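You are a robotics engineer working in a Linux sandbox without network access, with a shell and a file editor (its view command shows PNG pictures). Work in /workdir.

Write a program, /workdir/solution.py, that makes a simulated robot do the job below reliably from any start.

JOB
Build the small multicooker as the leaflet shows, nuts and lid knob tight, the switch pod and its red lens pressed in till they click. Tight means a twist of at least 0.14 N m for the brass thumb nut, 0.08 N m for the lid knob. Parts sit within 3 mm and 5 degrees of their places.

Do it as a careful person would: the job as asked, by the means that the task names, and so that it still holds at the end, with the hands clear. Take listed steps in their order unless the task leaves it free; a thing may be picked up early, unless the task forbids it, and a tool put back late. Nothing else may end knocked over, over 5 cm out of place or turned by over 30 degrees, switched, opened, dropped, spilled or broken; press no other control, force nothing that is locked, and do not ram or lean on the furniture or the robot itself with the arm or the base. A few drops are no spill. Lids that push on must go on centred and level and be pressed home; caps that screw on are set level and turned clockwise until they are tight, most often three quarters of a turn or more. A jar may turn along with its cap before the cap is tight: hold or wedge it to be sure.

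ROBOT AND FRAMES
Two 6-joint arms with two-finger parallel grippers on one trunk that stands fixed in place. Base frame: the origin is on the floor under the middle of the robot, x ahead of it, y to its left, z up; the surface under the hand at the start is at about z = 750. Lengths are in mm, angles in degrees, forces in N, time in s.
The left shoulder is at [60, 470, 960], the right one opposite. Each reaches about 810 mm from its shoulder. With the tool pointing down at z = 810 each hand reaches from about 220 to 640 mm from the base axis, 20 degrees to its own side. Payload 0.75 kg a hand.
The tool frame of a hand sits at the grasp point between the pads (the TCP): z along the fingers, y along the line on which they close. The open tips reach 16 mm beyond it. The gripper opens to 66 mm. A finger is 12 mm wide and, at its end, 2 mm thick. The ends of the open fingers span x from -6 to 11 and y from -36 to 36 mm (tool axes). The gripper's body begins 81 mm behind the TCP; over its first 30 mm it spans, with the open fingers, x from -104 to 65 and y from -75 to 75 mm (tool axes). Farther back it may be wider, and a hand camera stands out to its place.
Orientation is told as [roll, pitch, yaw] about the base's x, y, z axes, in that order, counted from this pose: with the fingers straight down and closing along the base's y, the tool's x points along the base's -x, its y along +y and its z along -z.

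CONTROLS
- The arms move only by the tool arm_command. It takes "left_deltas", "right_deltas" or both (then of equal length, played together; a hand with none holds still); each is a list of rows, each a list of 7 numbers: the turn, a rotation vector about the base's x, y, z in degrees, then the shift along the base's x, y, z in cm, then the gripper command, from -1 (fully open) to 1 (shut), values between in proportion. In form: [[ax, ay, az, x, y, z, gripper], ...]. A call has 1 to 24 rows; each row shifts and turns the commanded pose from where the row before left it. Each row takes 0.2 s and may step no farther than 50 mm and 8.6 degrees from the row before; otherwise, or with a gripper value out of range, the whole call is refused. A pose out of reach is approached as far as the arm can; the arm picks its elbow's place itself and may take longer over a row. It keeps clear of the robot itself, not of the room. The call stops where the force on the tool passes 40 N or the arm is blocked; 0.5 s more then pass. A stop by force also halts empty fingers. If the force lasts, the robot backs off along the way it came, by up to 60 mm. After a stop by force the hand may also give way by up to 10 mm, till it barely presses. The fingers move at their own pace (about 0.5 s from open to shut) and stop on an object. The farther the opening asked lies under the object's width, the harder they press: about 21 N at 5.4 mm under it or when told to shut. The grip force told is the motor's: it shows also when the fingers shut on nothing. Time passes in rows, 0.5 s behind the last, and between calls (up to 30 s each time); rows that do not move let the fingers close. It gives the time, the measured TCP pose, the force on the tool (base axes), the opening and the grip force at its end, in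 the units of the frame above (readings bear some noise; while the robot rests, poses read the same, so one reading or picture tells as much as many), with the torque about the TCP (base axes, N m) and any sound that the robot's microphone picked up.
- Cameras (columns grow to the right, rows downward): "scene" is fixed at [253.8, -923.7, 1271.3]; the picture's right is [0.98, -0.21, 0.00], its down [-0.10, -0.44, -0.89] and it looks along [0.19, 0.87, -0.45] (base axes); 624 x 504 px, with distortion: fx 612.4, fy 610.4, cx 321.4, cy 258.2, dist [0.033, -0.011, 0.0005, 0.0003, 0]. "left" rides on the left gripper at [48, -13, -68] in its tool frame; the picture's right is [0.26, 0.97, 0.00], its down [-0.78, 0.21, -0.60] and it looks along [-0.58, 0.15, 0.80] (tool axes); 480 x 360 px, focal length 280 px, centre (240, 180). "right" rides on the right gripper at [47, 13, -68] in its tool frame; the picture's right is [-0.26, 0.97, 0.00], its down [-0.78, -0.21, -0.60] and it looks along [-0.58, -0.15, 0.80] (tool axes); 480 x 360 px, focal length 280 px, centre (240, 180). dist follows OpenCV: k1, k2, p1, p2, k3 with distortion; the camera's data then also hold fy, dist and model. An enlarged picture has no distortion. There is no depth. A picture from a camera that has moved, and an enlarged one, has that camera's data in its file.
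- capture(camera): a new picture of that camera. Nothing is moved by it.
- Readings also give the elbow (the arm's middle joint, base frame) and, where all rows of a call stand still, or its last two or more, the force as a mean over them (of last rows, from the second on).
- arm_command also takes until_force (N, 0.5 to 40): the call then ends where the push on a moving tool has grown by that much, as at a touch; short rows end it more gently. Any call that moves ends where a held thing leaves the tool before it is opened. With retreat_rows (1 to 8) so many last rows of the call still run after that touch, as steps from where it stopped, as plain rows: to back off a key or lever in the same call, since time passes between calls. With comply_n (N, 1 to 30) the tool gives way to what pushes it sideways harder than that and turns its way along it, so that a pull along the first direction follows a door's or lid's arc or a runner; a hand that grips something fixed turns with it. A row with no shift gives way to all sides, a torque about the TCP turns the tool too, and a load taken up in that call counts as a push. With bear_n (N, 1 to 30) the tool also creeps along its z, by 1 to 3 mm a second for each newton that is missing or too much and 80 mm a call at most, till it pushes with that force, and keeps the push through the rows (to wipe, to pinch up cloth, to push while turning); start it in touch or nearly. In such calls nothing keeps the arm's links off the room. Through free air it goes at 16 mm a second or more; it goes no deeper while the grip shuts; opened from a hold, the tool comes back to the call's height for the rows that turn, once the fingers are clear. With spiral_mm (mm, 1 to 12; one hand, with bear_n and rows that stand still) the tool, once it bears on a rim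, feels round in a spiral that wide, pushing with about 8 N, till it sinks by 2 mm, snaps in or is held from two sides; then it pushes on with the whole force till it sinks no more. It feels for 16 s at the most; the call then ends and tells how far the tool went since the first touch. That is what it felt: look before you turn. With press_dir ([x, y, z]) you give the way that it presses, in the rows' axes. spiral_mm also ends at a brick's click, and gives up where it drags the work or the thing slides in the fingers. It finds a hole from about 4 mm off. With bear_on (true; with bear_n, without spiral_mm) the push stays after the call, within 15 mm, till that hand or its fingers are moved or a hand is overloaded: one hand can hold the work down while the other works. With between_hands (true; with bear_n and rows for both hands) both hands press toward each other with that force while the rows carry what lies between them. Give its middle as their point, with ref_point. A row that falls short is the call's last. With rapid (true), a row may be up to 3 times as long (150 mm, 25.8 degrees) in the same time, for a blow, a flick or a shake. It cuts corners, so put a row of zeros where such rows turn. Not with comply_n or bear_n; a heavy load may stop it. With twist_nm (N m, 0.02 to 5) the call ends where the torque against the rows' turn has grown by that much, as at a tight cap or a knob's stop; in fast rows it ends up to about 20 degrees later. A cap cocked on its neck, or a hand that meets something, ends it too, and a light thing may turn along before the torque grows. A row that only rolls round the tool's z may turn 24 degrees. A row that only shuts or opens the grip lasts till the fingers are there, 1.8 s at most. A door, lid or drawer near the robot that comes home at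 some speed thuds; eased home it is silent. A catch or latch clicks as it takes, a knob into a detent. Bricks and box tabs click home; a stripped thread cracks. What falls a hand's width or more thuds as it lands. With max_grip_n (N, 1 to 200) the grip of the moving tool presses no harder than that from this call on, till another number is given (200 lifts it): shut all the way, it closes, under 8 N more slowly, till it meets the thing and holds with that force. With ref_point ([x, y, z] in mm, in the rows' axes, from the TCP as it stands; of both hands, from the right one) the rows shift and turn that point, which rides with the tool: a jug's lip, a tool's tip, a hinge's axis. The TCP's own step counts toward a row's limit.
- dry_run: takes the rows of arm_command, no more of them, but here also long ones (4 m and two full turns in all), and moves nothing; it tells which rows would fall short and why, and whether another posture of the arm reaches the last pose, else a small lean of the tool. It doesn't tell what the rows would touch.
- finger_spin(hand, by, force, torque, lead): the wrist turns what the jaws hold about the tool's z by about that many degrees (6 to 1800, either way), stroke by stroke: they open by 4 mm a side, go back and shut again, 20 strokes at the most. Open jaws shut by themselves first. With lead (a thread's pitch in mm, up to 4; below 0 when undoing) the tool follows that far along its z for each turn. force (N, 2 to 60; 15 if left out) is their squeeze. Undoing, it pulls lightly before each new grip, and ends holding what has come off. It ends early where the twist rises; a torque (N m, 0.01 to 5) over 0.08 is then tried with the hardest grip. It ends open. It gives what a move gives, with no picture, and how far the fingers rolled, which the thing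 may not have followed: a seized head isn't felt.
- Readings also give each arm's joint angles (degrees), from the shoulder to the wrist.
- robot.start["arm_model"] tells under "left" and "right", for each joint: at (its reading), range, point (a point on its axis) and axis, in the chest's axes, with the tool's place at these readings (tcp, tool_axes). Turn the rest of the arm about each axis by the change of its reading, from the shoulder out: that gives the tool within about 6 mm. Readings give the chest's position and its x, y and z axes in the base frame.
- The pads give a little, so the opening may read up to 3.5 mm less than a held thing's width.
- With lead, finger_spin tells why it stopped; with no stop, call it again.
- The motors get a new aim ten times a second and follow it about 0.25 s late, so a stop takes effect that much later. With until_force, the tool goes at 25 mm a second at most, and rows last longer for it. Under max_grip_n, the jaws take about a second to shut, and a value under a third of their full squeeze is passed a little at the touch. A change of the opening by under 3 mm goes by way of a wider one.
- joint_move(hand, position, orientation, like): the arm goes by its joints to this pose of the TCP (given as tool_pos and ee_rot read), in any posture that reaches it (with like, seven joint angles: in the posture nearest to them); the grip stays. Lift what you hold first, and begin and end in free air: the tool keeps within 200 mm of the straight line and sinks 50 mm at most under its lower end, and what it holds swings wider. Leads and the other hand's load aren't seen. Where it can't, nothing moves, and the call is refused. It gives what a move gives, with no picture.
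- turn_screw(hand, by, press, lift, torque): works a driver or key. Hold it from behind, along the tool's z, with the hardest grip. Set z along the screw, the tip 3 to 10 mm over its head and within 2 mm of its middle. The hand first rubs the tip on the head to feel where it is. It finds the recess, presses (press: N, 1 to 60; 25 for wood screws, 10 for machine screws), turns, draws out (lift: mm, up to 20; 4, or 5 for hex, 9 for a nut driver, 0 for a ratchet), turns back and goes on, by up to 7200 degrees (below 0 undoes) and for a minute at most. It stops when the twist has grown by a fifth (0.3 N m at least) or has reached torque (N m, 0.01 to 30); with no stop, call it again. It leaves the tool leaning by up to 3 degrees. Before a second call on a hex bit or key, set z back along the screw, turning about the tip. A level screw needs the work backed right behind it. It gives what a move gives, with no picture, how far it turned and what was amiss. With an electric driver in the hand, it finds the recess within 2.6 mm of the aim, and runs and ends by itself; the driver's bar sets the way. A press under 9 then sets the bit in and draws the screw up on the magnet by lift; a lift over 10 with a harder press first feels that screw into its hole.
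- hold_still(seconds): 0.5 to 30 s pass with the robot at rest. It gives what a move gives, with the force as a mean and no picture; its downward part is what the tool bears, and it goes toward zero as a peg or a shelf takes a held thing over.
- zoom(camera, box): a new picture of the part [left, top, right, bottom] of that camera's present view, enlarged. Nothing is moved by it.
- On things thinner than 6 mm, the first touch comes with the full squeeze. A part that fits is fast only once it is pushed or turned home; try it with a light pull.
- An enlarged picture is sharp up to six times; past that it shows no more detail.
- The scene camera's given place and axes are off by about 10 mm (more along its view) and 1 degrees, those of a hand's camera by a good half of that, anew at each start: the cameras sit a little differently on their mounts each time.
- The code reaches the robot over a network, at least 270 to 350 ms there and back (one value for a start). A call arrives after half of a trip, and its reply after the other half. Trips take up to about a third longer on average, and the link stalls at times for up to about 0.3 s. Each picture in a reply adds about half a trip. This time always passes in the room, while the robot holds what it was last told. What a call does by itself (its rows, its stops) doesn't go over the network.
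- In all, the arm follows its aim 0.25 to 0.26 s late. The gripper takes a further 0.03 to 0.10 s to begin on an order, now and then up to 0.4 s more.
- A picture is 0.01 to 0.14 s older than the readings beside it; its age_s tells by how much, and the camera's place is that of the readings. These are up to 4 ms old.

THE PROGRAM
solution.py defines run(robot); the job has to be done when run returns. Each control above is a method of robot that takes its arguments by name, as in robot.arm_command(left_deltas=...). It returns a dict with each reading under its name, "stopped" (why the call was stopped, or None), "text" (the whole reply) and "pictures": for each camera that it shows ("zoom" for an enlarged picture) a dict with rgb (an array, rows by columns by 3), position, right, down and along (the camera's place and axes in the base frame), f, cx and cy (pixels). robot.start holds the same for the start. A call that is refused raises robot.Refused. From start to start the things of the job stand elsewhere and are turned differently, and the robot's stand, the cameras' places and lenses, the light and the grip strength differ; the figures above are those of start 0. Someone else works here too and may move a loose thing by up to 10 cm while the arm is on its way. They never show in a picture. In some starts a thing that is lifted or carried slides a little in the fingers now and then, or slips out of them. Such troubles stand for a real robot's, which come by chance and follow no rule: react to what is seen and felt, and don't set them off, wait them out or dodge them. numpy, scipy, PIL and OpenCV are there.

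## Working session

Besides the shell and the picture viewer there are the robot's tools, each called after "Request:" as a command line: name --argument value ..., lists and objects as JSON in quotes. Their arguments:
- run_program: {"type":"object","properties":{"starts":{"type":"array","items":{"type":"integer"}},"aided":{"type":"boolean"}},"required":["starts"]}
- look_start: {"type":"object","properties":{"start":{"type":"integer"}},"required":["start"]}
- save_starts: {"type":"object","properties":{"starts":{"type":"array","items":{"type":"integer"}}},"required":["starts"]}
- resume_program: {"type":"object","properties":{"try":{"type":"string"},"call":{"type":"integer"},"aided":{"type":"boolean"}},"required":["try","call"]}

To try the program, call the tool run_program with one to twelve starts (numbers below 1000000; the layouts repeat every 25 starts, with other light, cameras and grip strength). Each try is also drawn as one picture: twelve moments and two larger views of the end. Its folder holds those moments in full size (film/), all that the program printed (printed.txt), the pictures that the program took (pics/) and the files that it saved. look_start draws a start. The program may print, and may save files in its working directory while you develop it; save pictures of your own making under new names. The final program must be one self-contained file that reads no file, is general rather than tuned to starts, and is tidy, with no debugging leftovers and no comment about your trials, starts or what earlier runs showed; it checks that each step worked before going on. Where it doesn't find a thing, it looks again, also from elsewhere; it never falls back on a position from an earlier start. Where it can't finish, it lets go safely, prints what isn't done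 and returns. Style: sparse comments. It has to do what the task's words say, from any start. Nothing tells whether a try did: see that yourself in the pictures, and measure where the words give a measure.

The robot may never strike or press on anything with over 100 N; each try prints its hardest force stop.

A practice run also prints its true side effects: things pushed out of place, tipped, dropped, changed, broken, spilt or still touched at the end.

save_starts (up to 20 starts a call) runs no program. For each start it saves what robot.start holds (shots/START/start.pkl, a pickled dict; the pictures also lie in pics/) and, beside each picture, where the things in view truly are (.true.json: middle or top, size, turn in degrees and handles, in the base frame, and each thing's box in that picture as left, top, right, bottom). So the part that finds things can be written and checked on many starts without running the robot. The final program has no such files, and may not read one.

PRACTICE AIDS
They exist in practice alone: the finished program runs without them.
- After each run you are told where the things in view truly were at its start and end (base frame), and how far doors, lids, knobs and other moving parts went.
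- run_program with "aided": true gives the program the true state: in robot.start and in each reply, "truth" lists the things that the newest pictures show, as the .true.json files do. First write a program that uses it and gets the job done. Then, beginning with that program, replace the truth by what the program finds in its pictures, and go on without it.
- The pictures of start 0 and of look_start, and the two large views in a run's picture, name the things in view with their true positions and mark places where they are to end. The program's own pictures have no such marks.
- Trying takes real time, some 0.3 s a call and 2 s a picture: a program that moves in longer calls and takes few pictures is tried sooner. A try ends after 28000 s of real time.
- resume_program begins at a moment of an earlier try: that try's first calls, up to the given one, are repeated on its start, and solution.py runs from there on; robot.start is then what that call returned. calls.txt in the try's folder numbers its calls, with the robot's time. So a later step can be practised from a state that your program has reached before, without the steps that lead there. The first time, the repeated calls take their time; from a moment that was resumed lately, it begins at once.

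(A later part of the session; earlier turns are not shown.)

View /workdir/tmp/m.png

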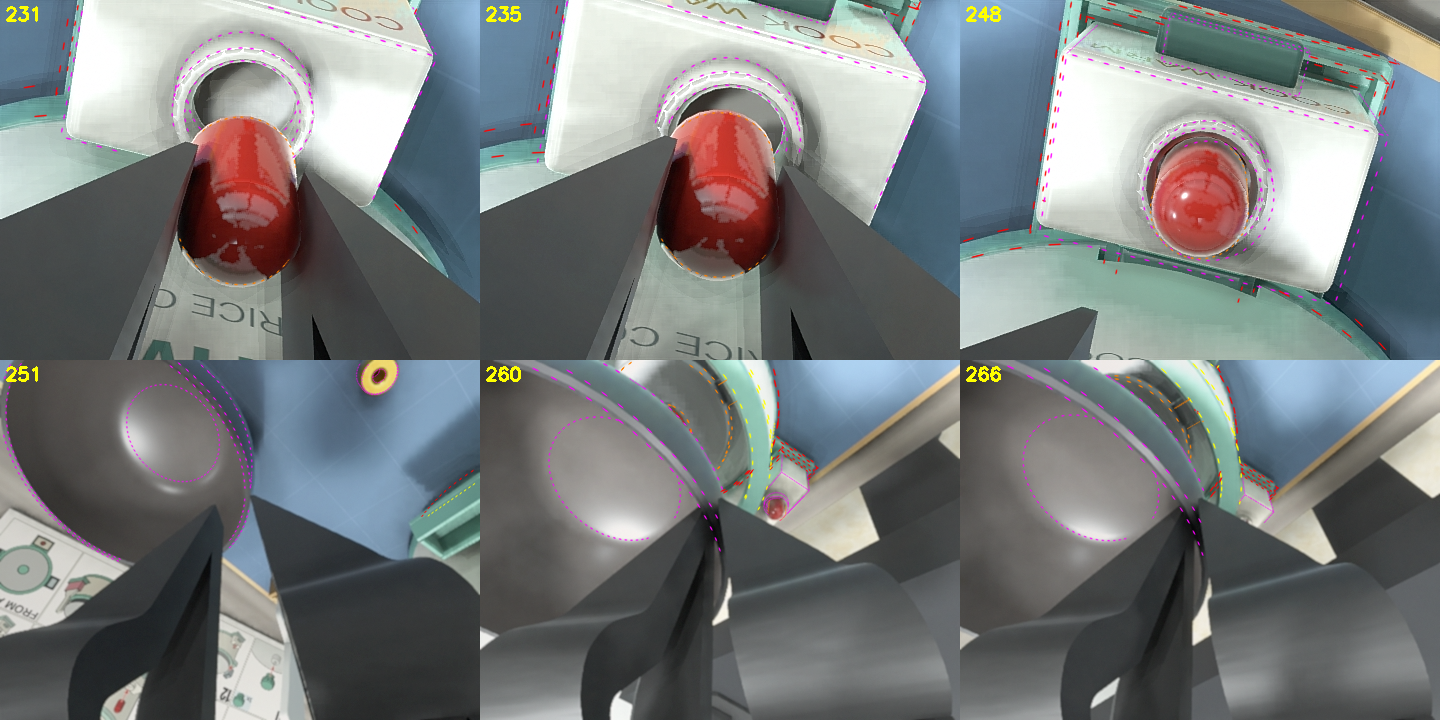

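```bash
cd /workdir && wc -l src/*.py && cat src/j_job.py
```

```text
   145 src/a_geom.py
   201 src/b_calib.py
   196 src/c_solids.py
   174 src/d_view.py
   180 src/e_rig.py
   199 src/f_parts.py
   253 src/g_world.py
   271 src/h_plan.py
   229 src/i_skills.py
   317 src/j_job.py
  2165 total


# ---------------------------------------------------------------- the job

class Thread:
    """The twist that a screwed part needs, its turns, the finger tips' height over its seat and how far they press down."""

    def __init__(self, twist, turns, tips, press):
        self.twist, self.turns, self.tips, self.press = twist, turns, tips, press


class Step:
    """A part, the part that takes it and its seat there.

    `entry` is the height over the seat at which it goes in, `free` that at which it is let go.
    """

    def __init__(self, name, parent, seat, entry, free=0.0, thread=None, click=False):
        self.name, self.parent, self.seat, self.entry = name, parent, pose(seat), entry
        self.free, self.thread, self.click = free, thread, click


STEPS = [Step("spring", "base", (0, 0, 20.0), 5),
         *[Step("spacer", "base", (*post, 20.0), 27) for post in POSTS],
         Step("plate", "base", (0, 0, 34.0), 13),
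         *[Step("nut", "base", (*post, 39.0), 8, 6.3, Thread(0.14, 6.3, 11.5, 0)) for post in POSTS],
         Step("thermostat", "plate", (0, 0, -10.1), 12, 9),
         Step("shell", "base", (0, 0, 20.0), 7),
         Step("pod", "base", (-108, 0, 12.0), 9.5, 4, click=True),
         Step("lens", "pod", (0, 0, 40.0), 6, 3, click=True),
         Step("pot", "shell", (0, 0, 28.3), 60),
         Step("lid", "pot", (0, 0, 70.0), 6),
         Step("knob", "lid", (0, 0, 31.7), 9.3, 7, Thread(0.08, 6.3, 15.0, 8)),
         Step("cup", "shell", (0, 101.1, 31.5), 15),
         Step("holder", "shell", (0, -98.9, 31.5), 15),
         Step("paddle", "holder", (0, 0, 2.0), 44)]


def seat_in_base(name):
    if name == "base":
        return np.eye(4)
    step = next(step for step in STEPS if step.name == name)
    return seat_in_base(step.parent) @ step.seat


@functools.lru_cache(None)
def cooker(count):
    """The shape of the base with so many parts on it."""
    parts = [(BASE, np.zeros(3))] + [(KINDS[s.name].shape, (seat_in_base(s.parent) @ s.seat)[:3, 3]) for s in STEPS[:count]]
    return Shape(*[piece.moved(offset) for shape, offset in parts for piece in shape.pieces])


class Job(Worker):
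    """Builds the cooker."""

    def __init__(self, robot):
        super().__init__(robot)
        self.site, self.kept, self.done = None, [], 0

    def insist(self, action, *arguments):
        """Does something, and tries again after a setback."""
        for left in range(5, -1, -1):
            try:
                return action(*arguments)
            except Setback as setback:
                print("Setback: %s" % setback)
                if not left:
                    raise
                self.regain()

    def regain(self):
        """Frees the hands after a setback, and finds again what they have lost."""
        for hand in self.hands:
            lost = hand.held if hand.held and hand.opening < hand.grip.width - 6 else None
            where = apply(hand.tool, TIP)
            if lost:
                hand.held, lost.T = None, None
            if hand.held is None and hand.width == 0:
                self.rig.set_fingers(hand, hand.opening + SPARE)
            if where[2] < 960:
                self.rig.line(hand, shifted(hand.tool, 25 * EZ) if hand.held else hover(hand.tool), touching=True)
            if lost:
                self.find([lost], [], np.r_[where[:2], MAT_Z])

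    def fetch(self, thing, goal, screwed=False, aside=False):
        """Takes the part in the grip that gets it to the goal; with `aside`, only sets it down out of the way."""
        for _ in range(10):
            planner = Planner(self.world, self.hands, thing, self.kept)
            if planner.first[0].min() == np.inf:
                self.clear(*planner.blockers())
                continue
            move = planner.plan(goal(), screwed, aside)
            if planner.holder or self.pick(thing, move):
                if move.final:
                    return move
                self.lay(thing, move)
                if aside:
                    return None
        raise Setback("the %s does not get nearer to its place" % thing.kind.name)

    def clear(self, things, outline):
        """Sets these things down outside the outline."""
        kept, self.kept = self.kept, self.kept + [outline]
        try:
            for thing in things:
                name = thing.kind.name
                self.fetch(thing, lambda: self.site @ seat_in_base(name), name in ("nut", "knob"), True)
        finally:
            self.kept = kept

    def place_base(self):
        """Slides the base to where one arm can work all round it."""
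        world, base = self.world, self.world.all("base")[0]
        self.site = choose_site(world, self.hands)
        self.kept = [apply(self.site, np.r_[ring_points(125, 0, 24), BASE.points[::20]])]
        for _ in range(12):
            if norm(gap(base.T, self.site)) < 8:
                self.site, base.built = base.T, True
                return
            way = np.vstack([apply(T, BASE.points[::20]) for T in (base.T, self.site)])
            crowd = [t for t in world.things if t.kind.name not in ("base", "paddle") and in_the_way(t, base.T, self.site[None])[0]]
            if crowd:
                self.clear(sorted(crowd, key=lambda t: t.shape.radius)[:1], way)
            else:
                self.slide(base)
        raise Setback("the base does not get to its place")

    def slide(self, base):
        planner, whole = Planner(self.world, self.hands, base, self.kept), gap(base.T, self.site)
        costs = np.array([planner.options(nudged(base.T, whole * share))[0][0] for share in np.linspace(0, 1, 7)])
        costs = costs[0] + np.maximum.accumulate(costs)[2:] + np.linspace(16, 0, 5)[:, None, None]
        demand(costs.min() < np.inf, "no hand can slide the base")
        k, h, g = np.unravel_index(costs.argmin(), costs.shape)
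        hand, goal = self.hands[h], nudged(base.T, whole * (k + 2) / 6)
        if self.pick(base, Move(hand, planner.grips[g], goal, True)):
            try:
                self.line(hand, goal @ inv(hand.hold), 10.0, touching=True)
            finally:
                self.release(hand)
                base.T = pose(np.r_[base.T[:2, 3], MAT_Z], rot(2, heading(base.T[:3, 0])))
            self.confirm(base, hand)

    def find_cooker(self, views, others, count):
        """Measures the base with so many parts on it as a whole."""
        base = self.world.all("base")[0]
        others = [(shape, T) for shape, T in others if not any(t.built and t.T is T for t in self.world.things)]
        fit = snap(cooker(count), views, base.T, spread_of([0.2, 0.2, 1.5], [2.5, 2.5, 0.6]), others, 5.0)
        demand(fit.share > 0.3, "the cooker does not show")
        self.shift_cooker(gap(base.T, fit.T), base.T[:3, 3])

    def find_parent(self, step, views, others):
        """Measures the part that has the step's seat, and lets all that is built follow it; returns the seat's pose."""
        parent = self.world.all(step.parent)[0]
        others = [(shape, T) for shape, T in others if shape is not parent.shape]
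        spread = about(spread_of([0.25, 0.25, 0.5], [1.0, 1.0, 0.5]), parent.T, apply(parent.T, step.seat[:3, 3]))
        fit = snap(parent.shape, views, parent.T, spread, others, 2.0)
        demand(fit.share > 0.3, "the %s does not show" % step.parent)
        self.shift_cooker(gap(parent.T, fit.T), parent.T[:3, 3])
        return fit.T @ step.seat

    def shift_cooker(self, change, pivot):
        for thing in self.world.things:
            if thing.built:
                thing.T = nudged(thing.T, change * [0, 0, 1, 1, 1, 0], pivot)

    def line_up(self, step, hand):
        """Brings the held part just over its seat, looking at both; returns the pose that it is to get."""
        thing, radius = hand.held, hand.held.shape.radius + 10
        for look in range(4):
            views = [self.look(hand)] if look == 0 or radius > 50 else []
            if radius <= 50:
                views.append(self.look_closely(hand, apply(hand.tool @ hand.hold, thing.kind.middle) - 5 * EZ, radius))
            self.size_up(hand, views[-1:], self.world.solids([thing]))
            T = hand.tool @ hand.hold
            others = self.world.solids([thing]) + [(thing.shape, T)]
            if look == 0:
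                self.find_cooker(views, others, self.done)
                others = self.world.solids([thing]) + [(thing.shape, T)]
            seat = thing.kind.matched(self.find_parent(step, views, others), T)
            if step.thread:
                seat = pose(seat[:3, 3], turn_to(hand.tool[:3, 2], -EZ) @ T[:3, :3])
            over = shifted(seat, (step.entry + 4) * EZ)
            if look and norm(gap(T, over) * [1, 1, 1, 1, 1, 0.5]) < 2.5:
                break
            self.line(hand, over @ inv(hand.hold), 6.0, point=over[:3, 3])
        return seat

    def lower(self, hand, seat, height, step=2.5):
        """Presses the held part toward this height over the seat; returns the height that it gets to."""
        goal = shifted(seat, height * EZ)
        self.line(hand, goal @ inv(hand.hold), step, point=goal[:3, 3], touching=True)
        return (hand.tool @ hand.hold)[2, 3] - seat[2, 3]

    def wiggle(self, hand, seat, height, radius):
        """As `lower`, but circling about the seat."""
        sway = 0 if hand.held.kind.round else np.degrees(0.7 * radius / hand.held.shape.radius)
        Ts = [nudged(seat, np.r_[0, 0, sway * np.sin(2.5 * a), radius * np.cos(a), radius * np.sin(a), height])
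              for a in np.linspace(0, 2 * np.pi, 11)] + [shifted(seat, height * EZ)]
        self.rig.follow({hand: hand.readings_for(np.array(Ts) @ inv(hand.hold))}, touching=True)
        return (hand.tool @ hand.hold)[2, 3] - seat[2, 3]

    def insert(self, step, hand):
        """Lowers the held part onto its seat; one that clicks is pressed harder and harder till it does."""
        seat, snaps = self.line_up(step, hand), self.rig.snaps
        for height in [step.entry - 4.5] * int(step.entry - step.free > 7) + [step.free - 2]:
            reached = self.lower(hand, seat, height, 2.5 if height > step.entry - 15 else 5.0)
            for radius in (1.2, 2.4):
                if reached > height + 3.3 and self.rig.snaps == snaps:
                    reached = self.wiggle(hand, seat, height, radius)
            demand(reached < height + 3.8 or self.rig.snaps > snaps, "the %s does not go in" % step.name)
        for depth in range(2, 21, 3):
            if step.click and self.rig.snaps <= snaps:
                self.lower(hand, seat, -depth)

    def roll_range(self, hand):
        """The angles between which the wrist is free to roll."""
        angles = np.arange(-160, 161, 10.0)
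        balls = arm_balls(hand, hand.tool @ pose(R=rot(2, angles - hand.spin)), BODY_BALLS)[:, :len(BODY_BALLS)]
        barred = angles[self.world.room(balls).min(1) < 3]
        return barred[barred < hand.spin].max(initial=-170) + 10, barred[barred > hand.spin].min(initial=170) - 10

    def regrip(self, step, hand, thing, spin, height, offset):
        """Lets go of a part that stands `height` over its seat on its thread, rolls to `spin` and grips it anew.

        The part comes to lie `offset` from the wrist's axis, toward the middle of the pads.
        """
        self.rig.set_fingers(hand, hand.grip.opening, slack=True)
        hand.held = None
        self.rig.roll(hand, spin, 23)
        seat = self.world.all(step.parent)[0].T @ step.seat
        T = shifted(seat, height * EZ)
        views = [self.look_closely(hand, apply(T, thing.kind.middle), thing.shape.radius + 11)]
        fit = snap(thing.shape, views, T, about(spread_of(0.5, [2.5, 2.5, 0.7]), T, T[:3, 3]), (), 4.0)
        demand(fit.share > 0.35, "the %s does not show on its thread" % step.name)
        self.shift_cooker(gap(T, fit.T) * [0, 0, 0, 1, 1, 0], T[:3, 3])
        R = turn_to(hand.tool[:3, 2], -EZ) @ hand.tool[:3, :3]
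        self.settle(hand, pose(np.r_[fit.T[:2, 3], seat[2, 3] + step.thread.tips] - R @ [offset, 0, TIP[2]], R), 6.0, 1.2)
        self.rig.set_fingers(hand, 0, slack=True)
        demand(hand.opening > hand.grip.width - 4, "the fingers missed the %s" % step.name)
        hand.held, hand.hold = thing, inv(hand.tool) @ pose(np.r_[fit.T[:2, 3], T[2, 3]])
        if step.thread.press:
            self.line(hand, shifted(hand.tool, -step.thread.press * EZ), 4.0, touching=True)

    def screw(self, step, hand):
        """Turns the held part down stroke by stroke till the twist rises, then tightens it."""
        thing, thread, rig = hand.held, step.thread, self.rig
        (low, high), left, idle, firm = self.roll_range(hand), 360.0 * thread.turns, [0.05], 0
        while left > -1100:
            before = hand.spin
            stopped = rig.roll(hand, high, 23 if left - (high - before) > 250 else 12, twist_nm=0.04)
            left -= hand.spin - before
            idle += [] if stopped else [hand.twist]
            for _ in range(4 if stopped else 0):
                self.regrip(step, hand, thing, min(hand.spin, high - 36), max(left, 0) / 360, TIP[0])
                twists = []
                while len(twists) < 6 and max(twists, default=0) < 1.5 * thread.twist:
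                    rig.roll(hand, hand.spin + 6, 2)
                    twists.append(hand.twist - np.median(idle))
                firm += max(twists) > 1.1 * thread.twist
                if firm > 1:
                    return
                if max(twists) < 0.6 * thread.twist:
                    break
            self.regrip(step, hand, thing, low, max(left, 0) / 360, 1.5)
        raise Setback("the %s does not get tight" % step.name)

    def inspect(self, step, thing, hand):
        """Makes sure that the part lies on its seat, with a look from elsewhere in case of doubt."""
        parent, views = self.world.all(step.parent)[0], []
        for look in range(2):
            if look:
                hand, _ = self.look_at(thing.middle, 130 + thing.shape.radius, [unit(thing.middle - hand.camera[:3, 3])])
            views.append(self.look(hand))
            if thing.shape.radius < 50:
                views.append(self.look_closely(hand, thing.middle, thing.shape.radius + 14))
            self.find_cooker(views, self.world.solids([thing]), self.done + 1)
            seat, others = thing.kind.matched(parent.T @ step.seat, thing.T), self.world.solids([thing])
            Ts = [shifted(seat, EZ * height) for height in np.arange(0, min(step.entry, 30) + 3, 4.0)]
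            fit = max((snap(thing.shape, views, T, about(spread_of(2, [1, 1, 2.5]), T, apply(T, thing.kind.middle)), others, 2.0)
                       for T in Ts), key=lambda f: f.share)
            off = gap(seat, fit.T)
            thing.T = fit.T
            if fit.share > 0.35 and norm(off[3:]) < 2.8 and norm(off[:3]) < 4.5:
                thing.T, thing.built = shifted(parent.T @ step.seat, off[3:] * [1, 1, 0]), True
                return
        raise Setback("the %s is not on its seat" % step.name)

    def build(self, step):
        parent = self.world.all(step.parent)[0]
        loose = [thing for thing in self.world.all(step.name) if not thing.built]
        held = [hand.held for hand in self.hands if hand.held in loose]
        thing = (held or sorted(loose, key=lambda t: norm(t.middle - (parent.T @ step.seat)[:3, 3])))[0]
        move = self.fetch(thing, lambda: shifted(parent.T @ step.seat, step.free * EZ), step.thread is not None)
        hand = move.hand
        self.travel(hand, shifted(move.goal, (step.entry - step.free + 12) * EZ) @ inv(hand.hold))
        self.insert(step, hand)
        if step.thread:
            self.screw(step, hand)
        self.release(hand)
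        self.inspect(step, thing, hand)

    def work(self):
        if self.world is None:
            self.survey()
        if not self.world.all("base")[0].built:
            self.insist(self.place_base)
        for step in STEPS[self.done:]:
            self.insist(self.build, step)
            self.done += 1


def run(robot):
    job = Job(robot)
    try:
        job.work()
    except Setback as setback:
        print("Not done: %s" % setback)
```

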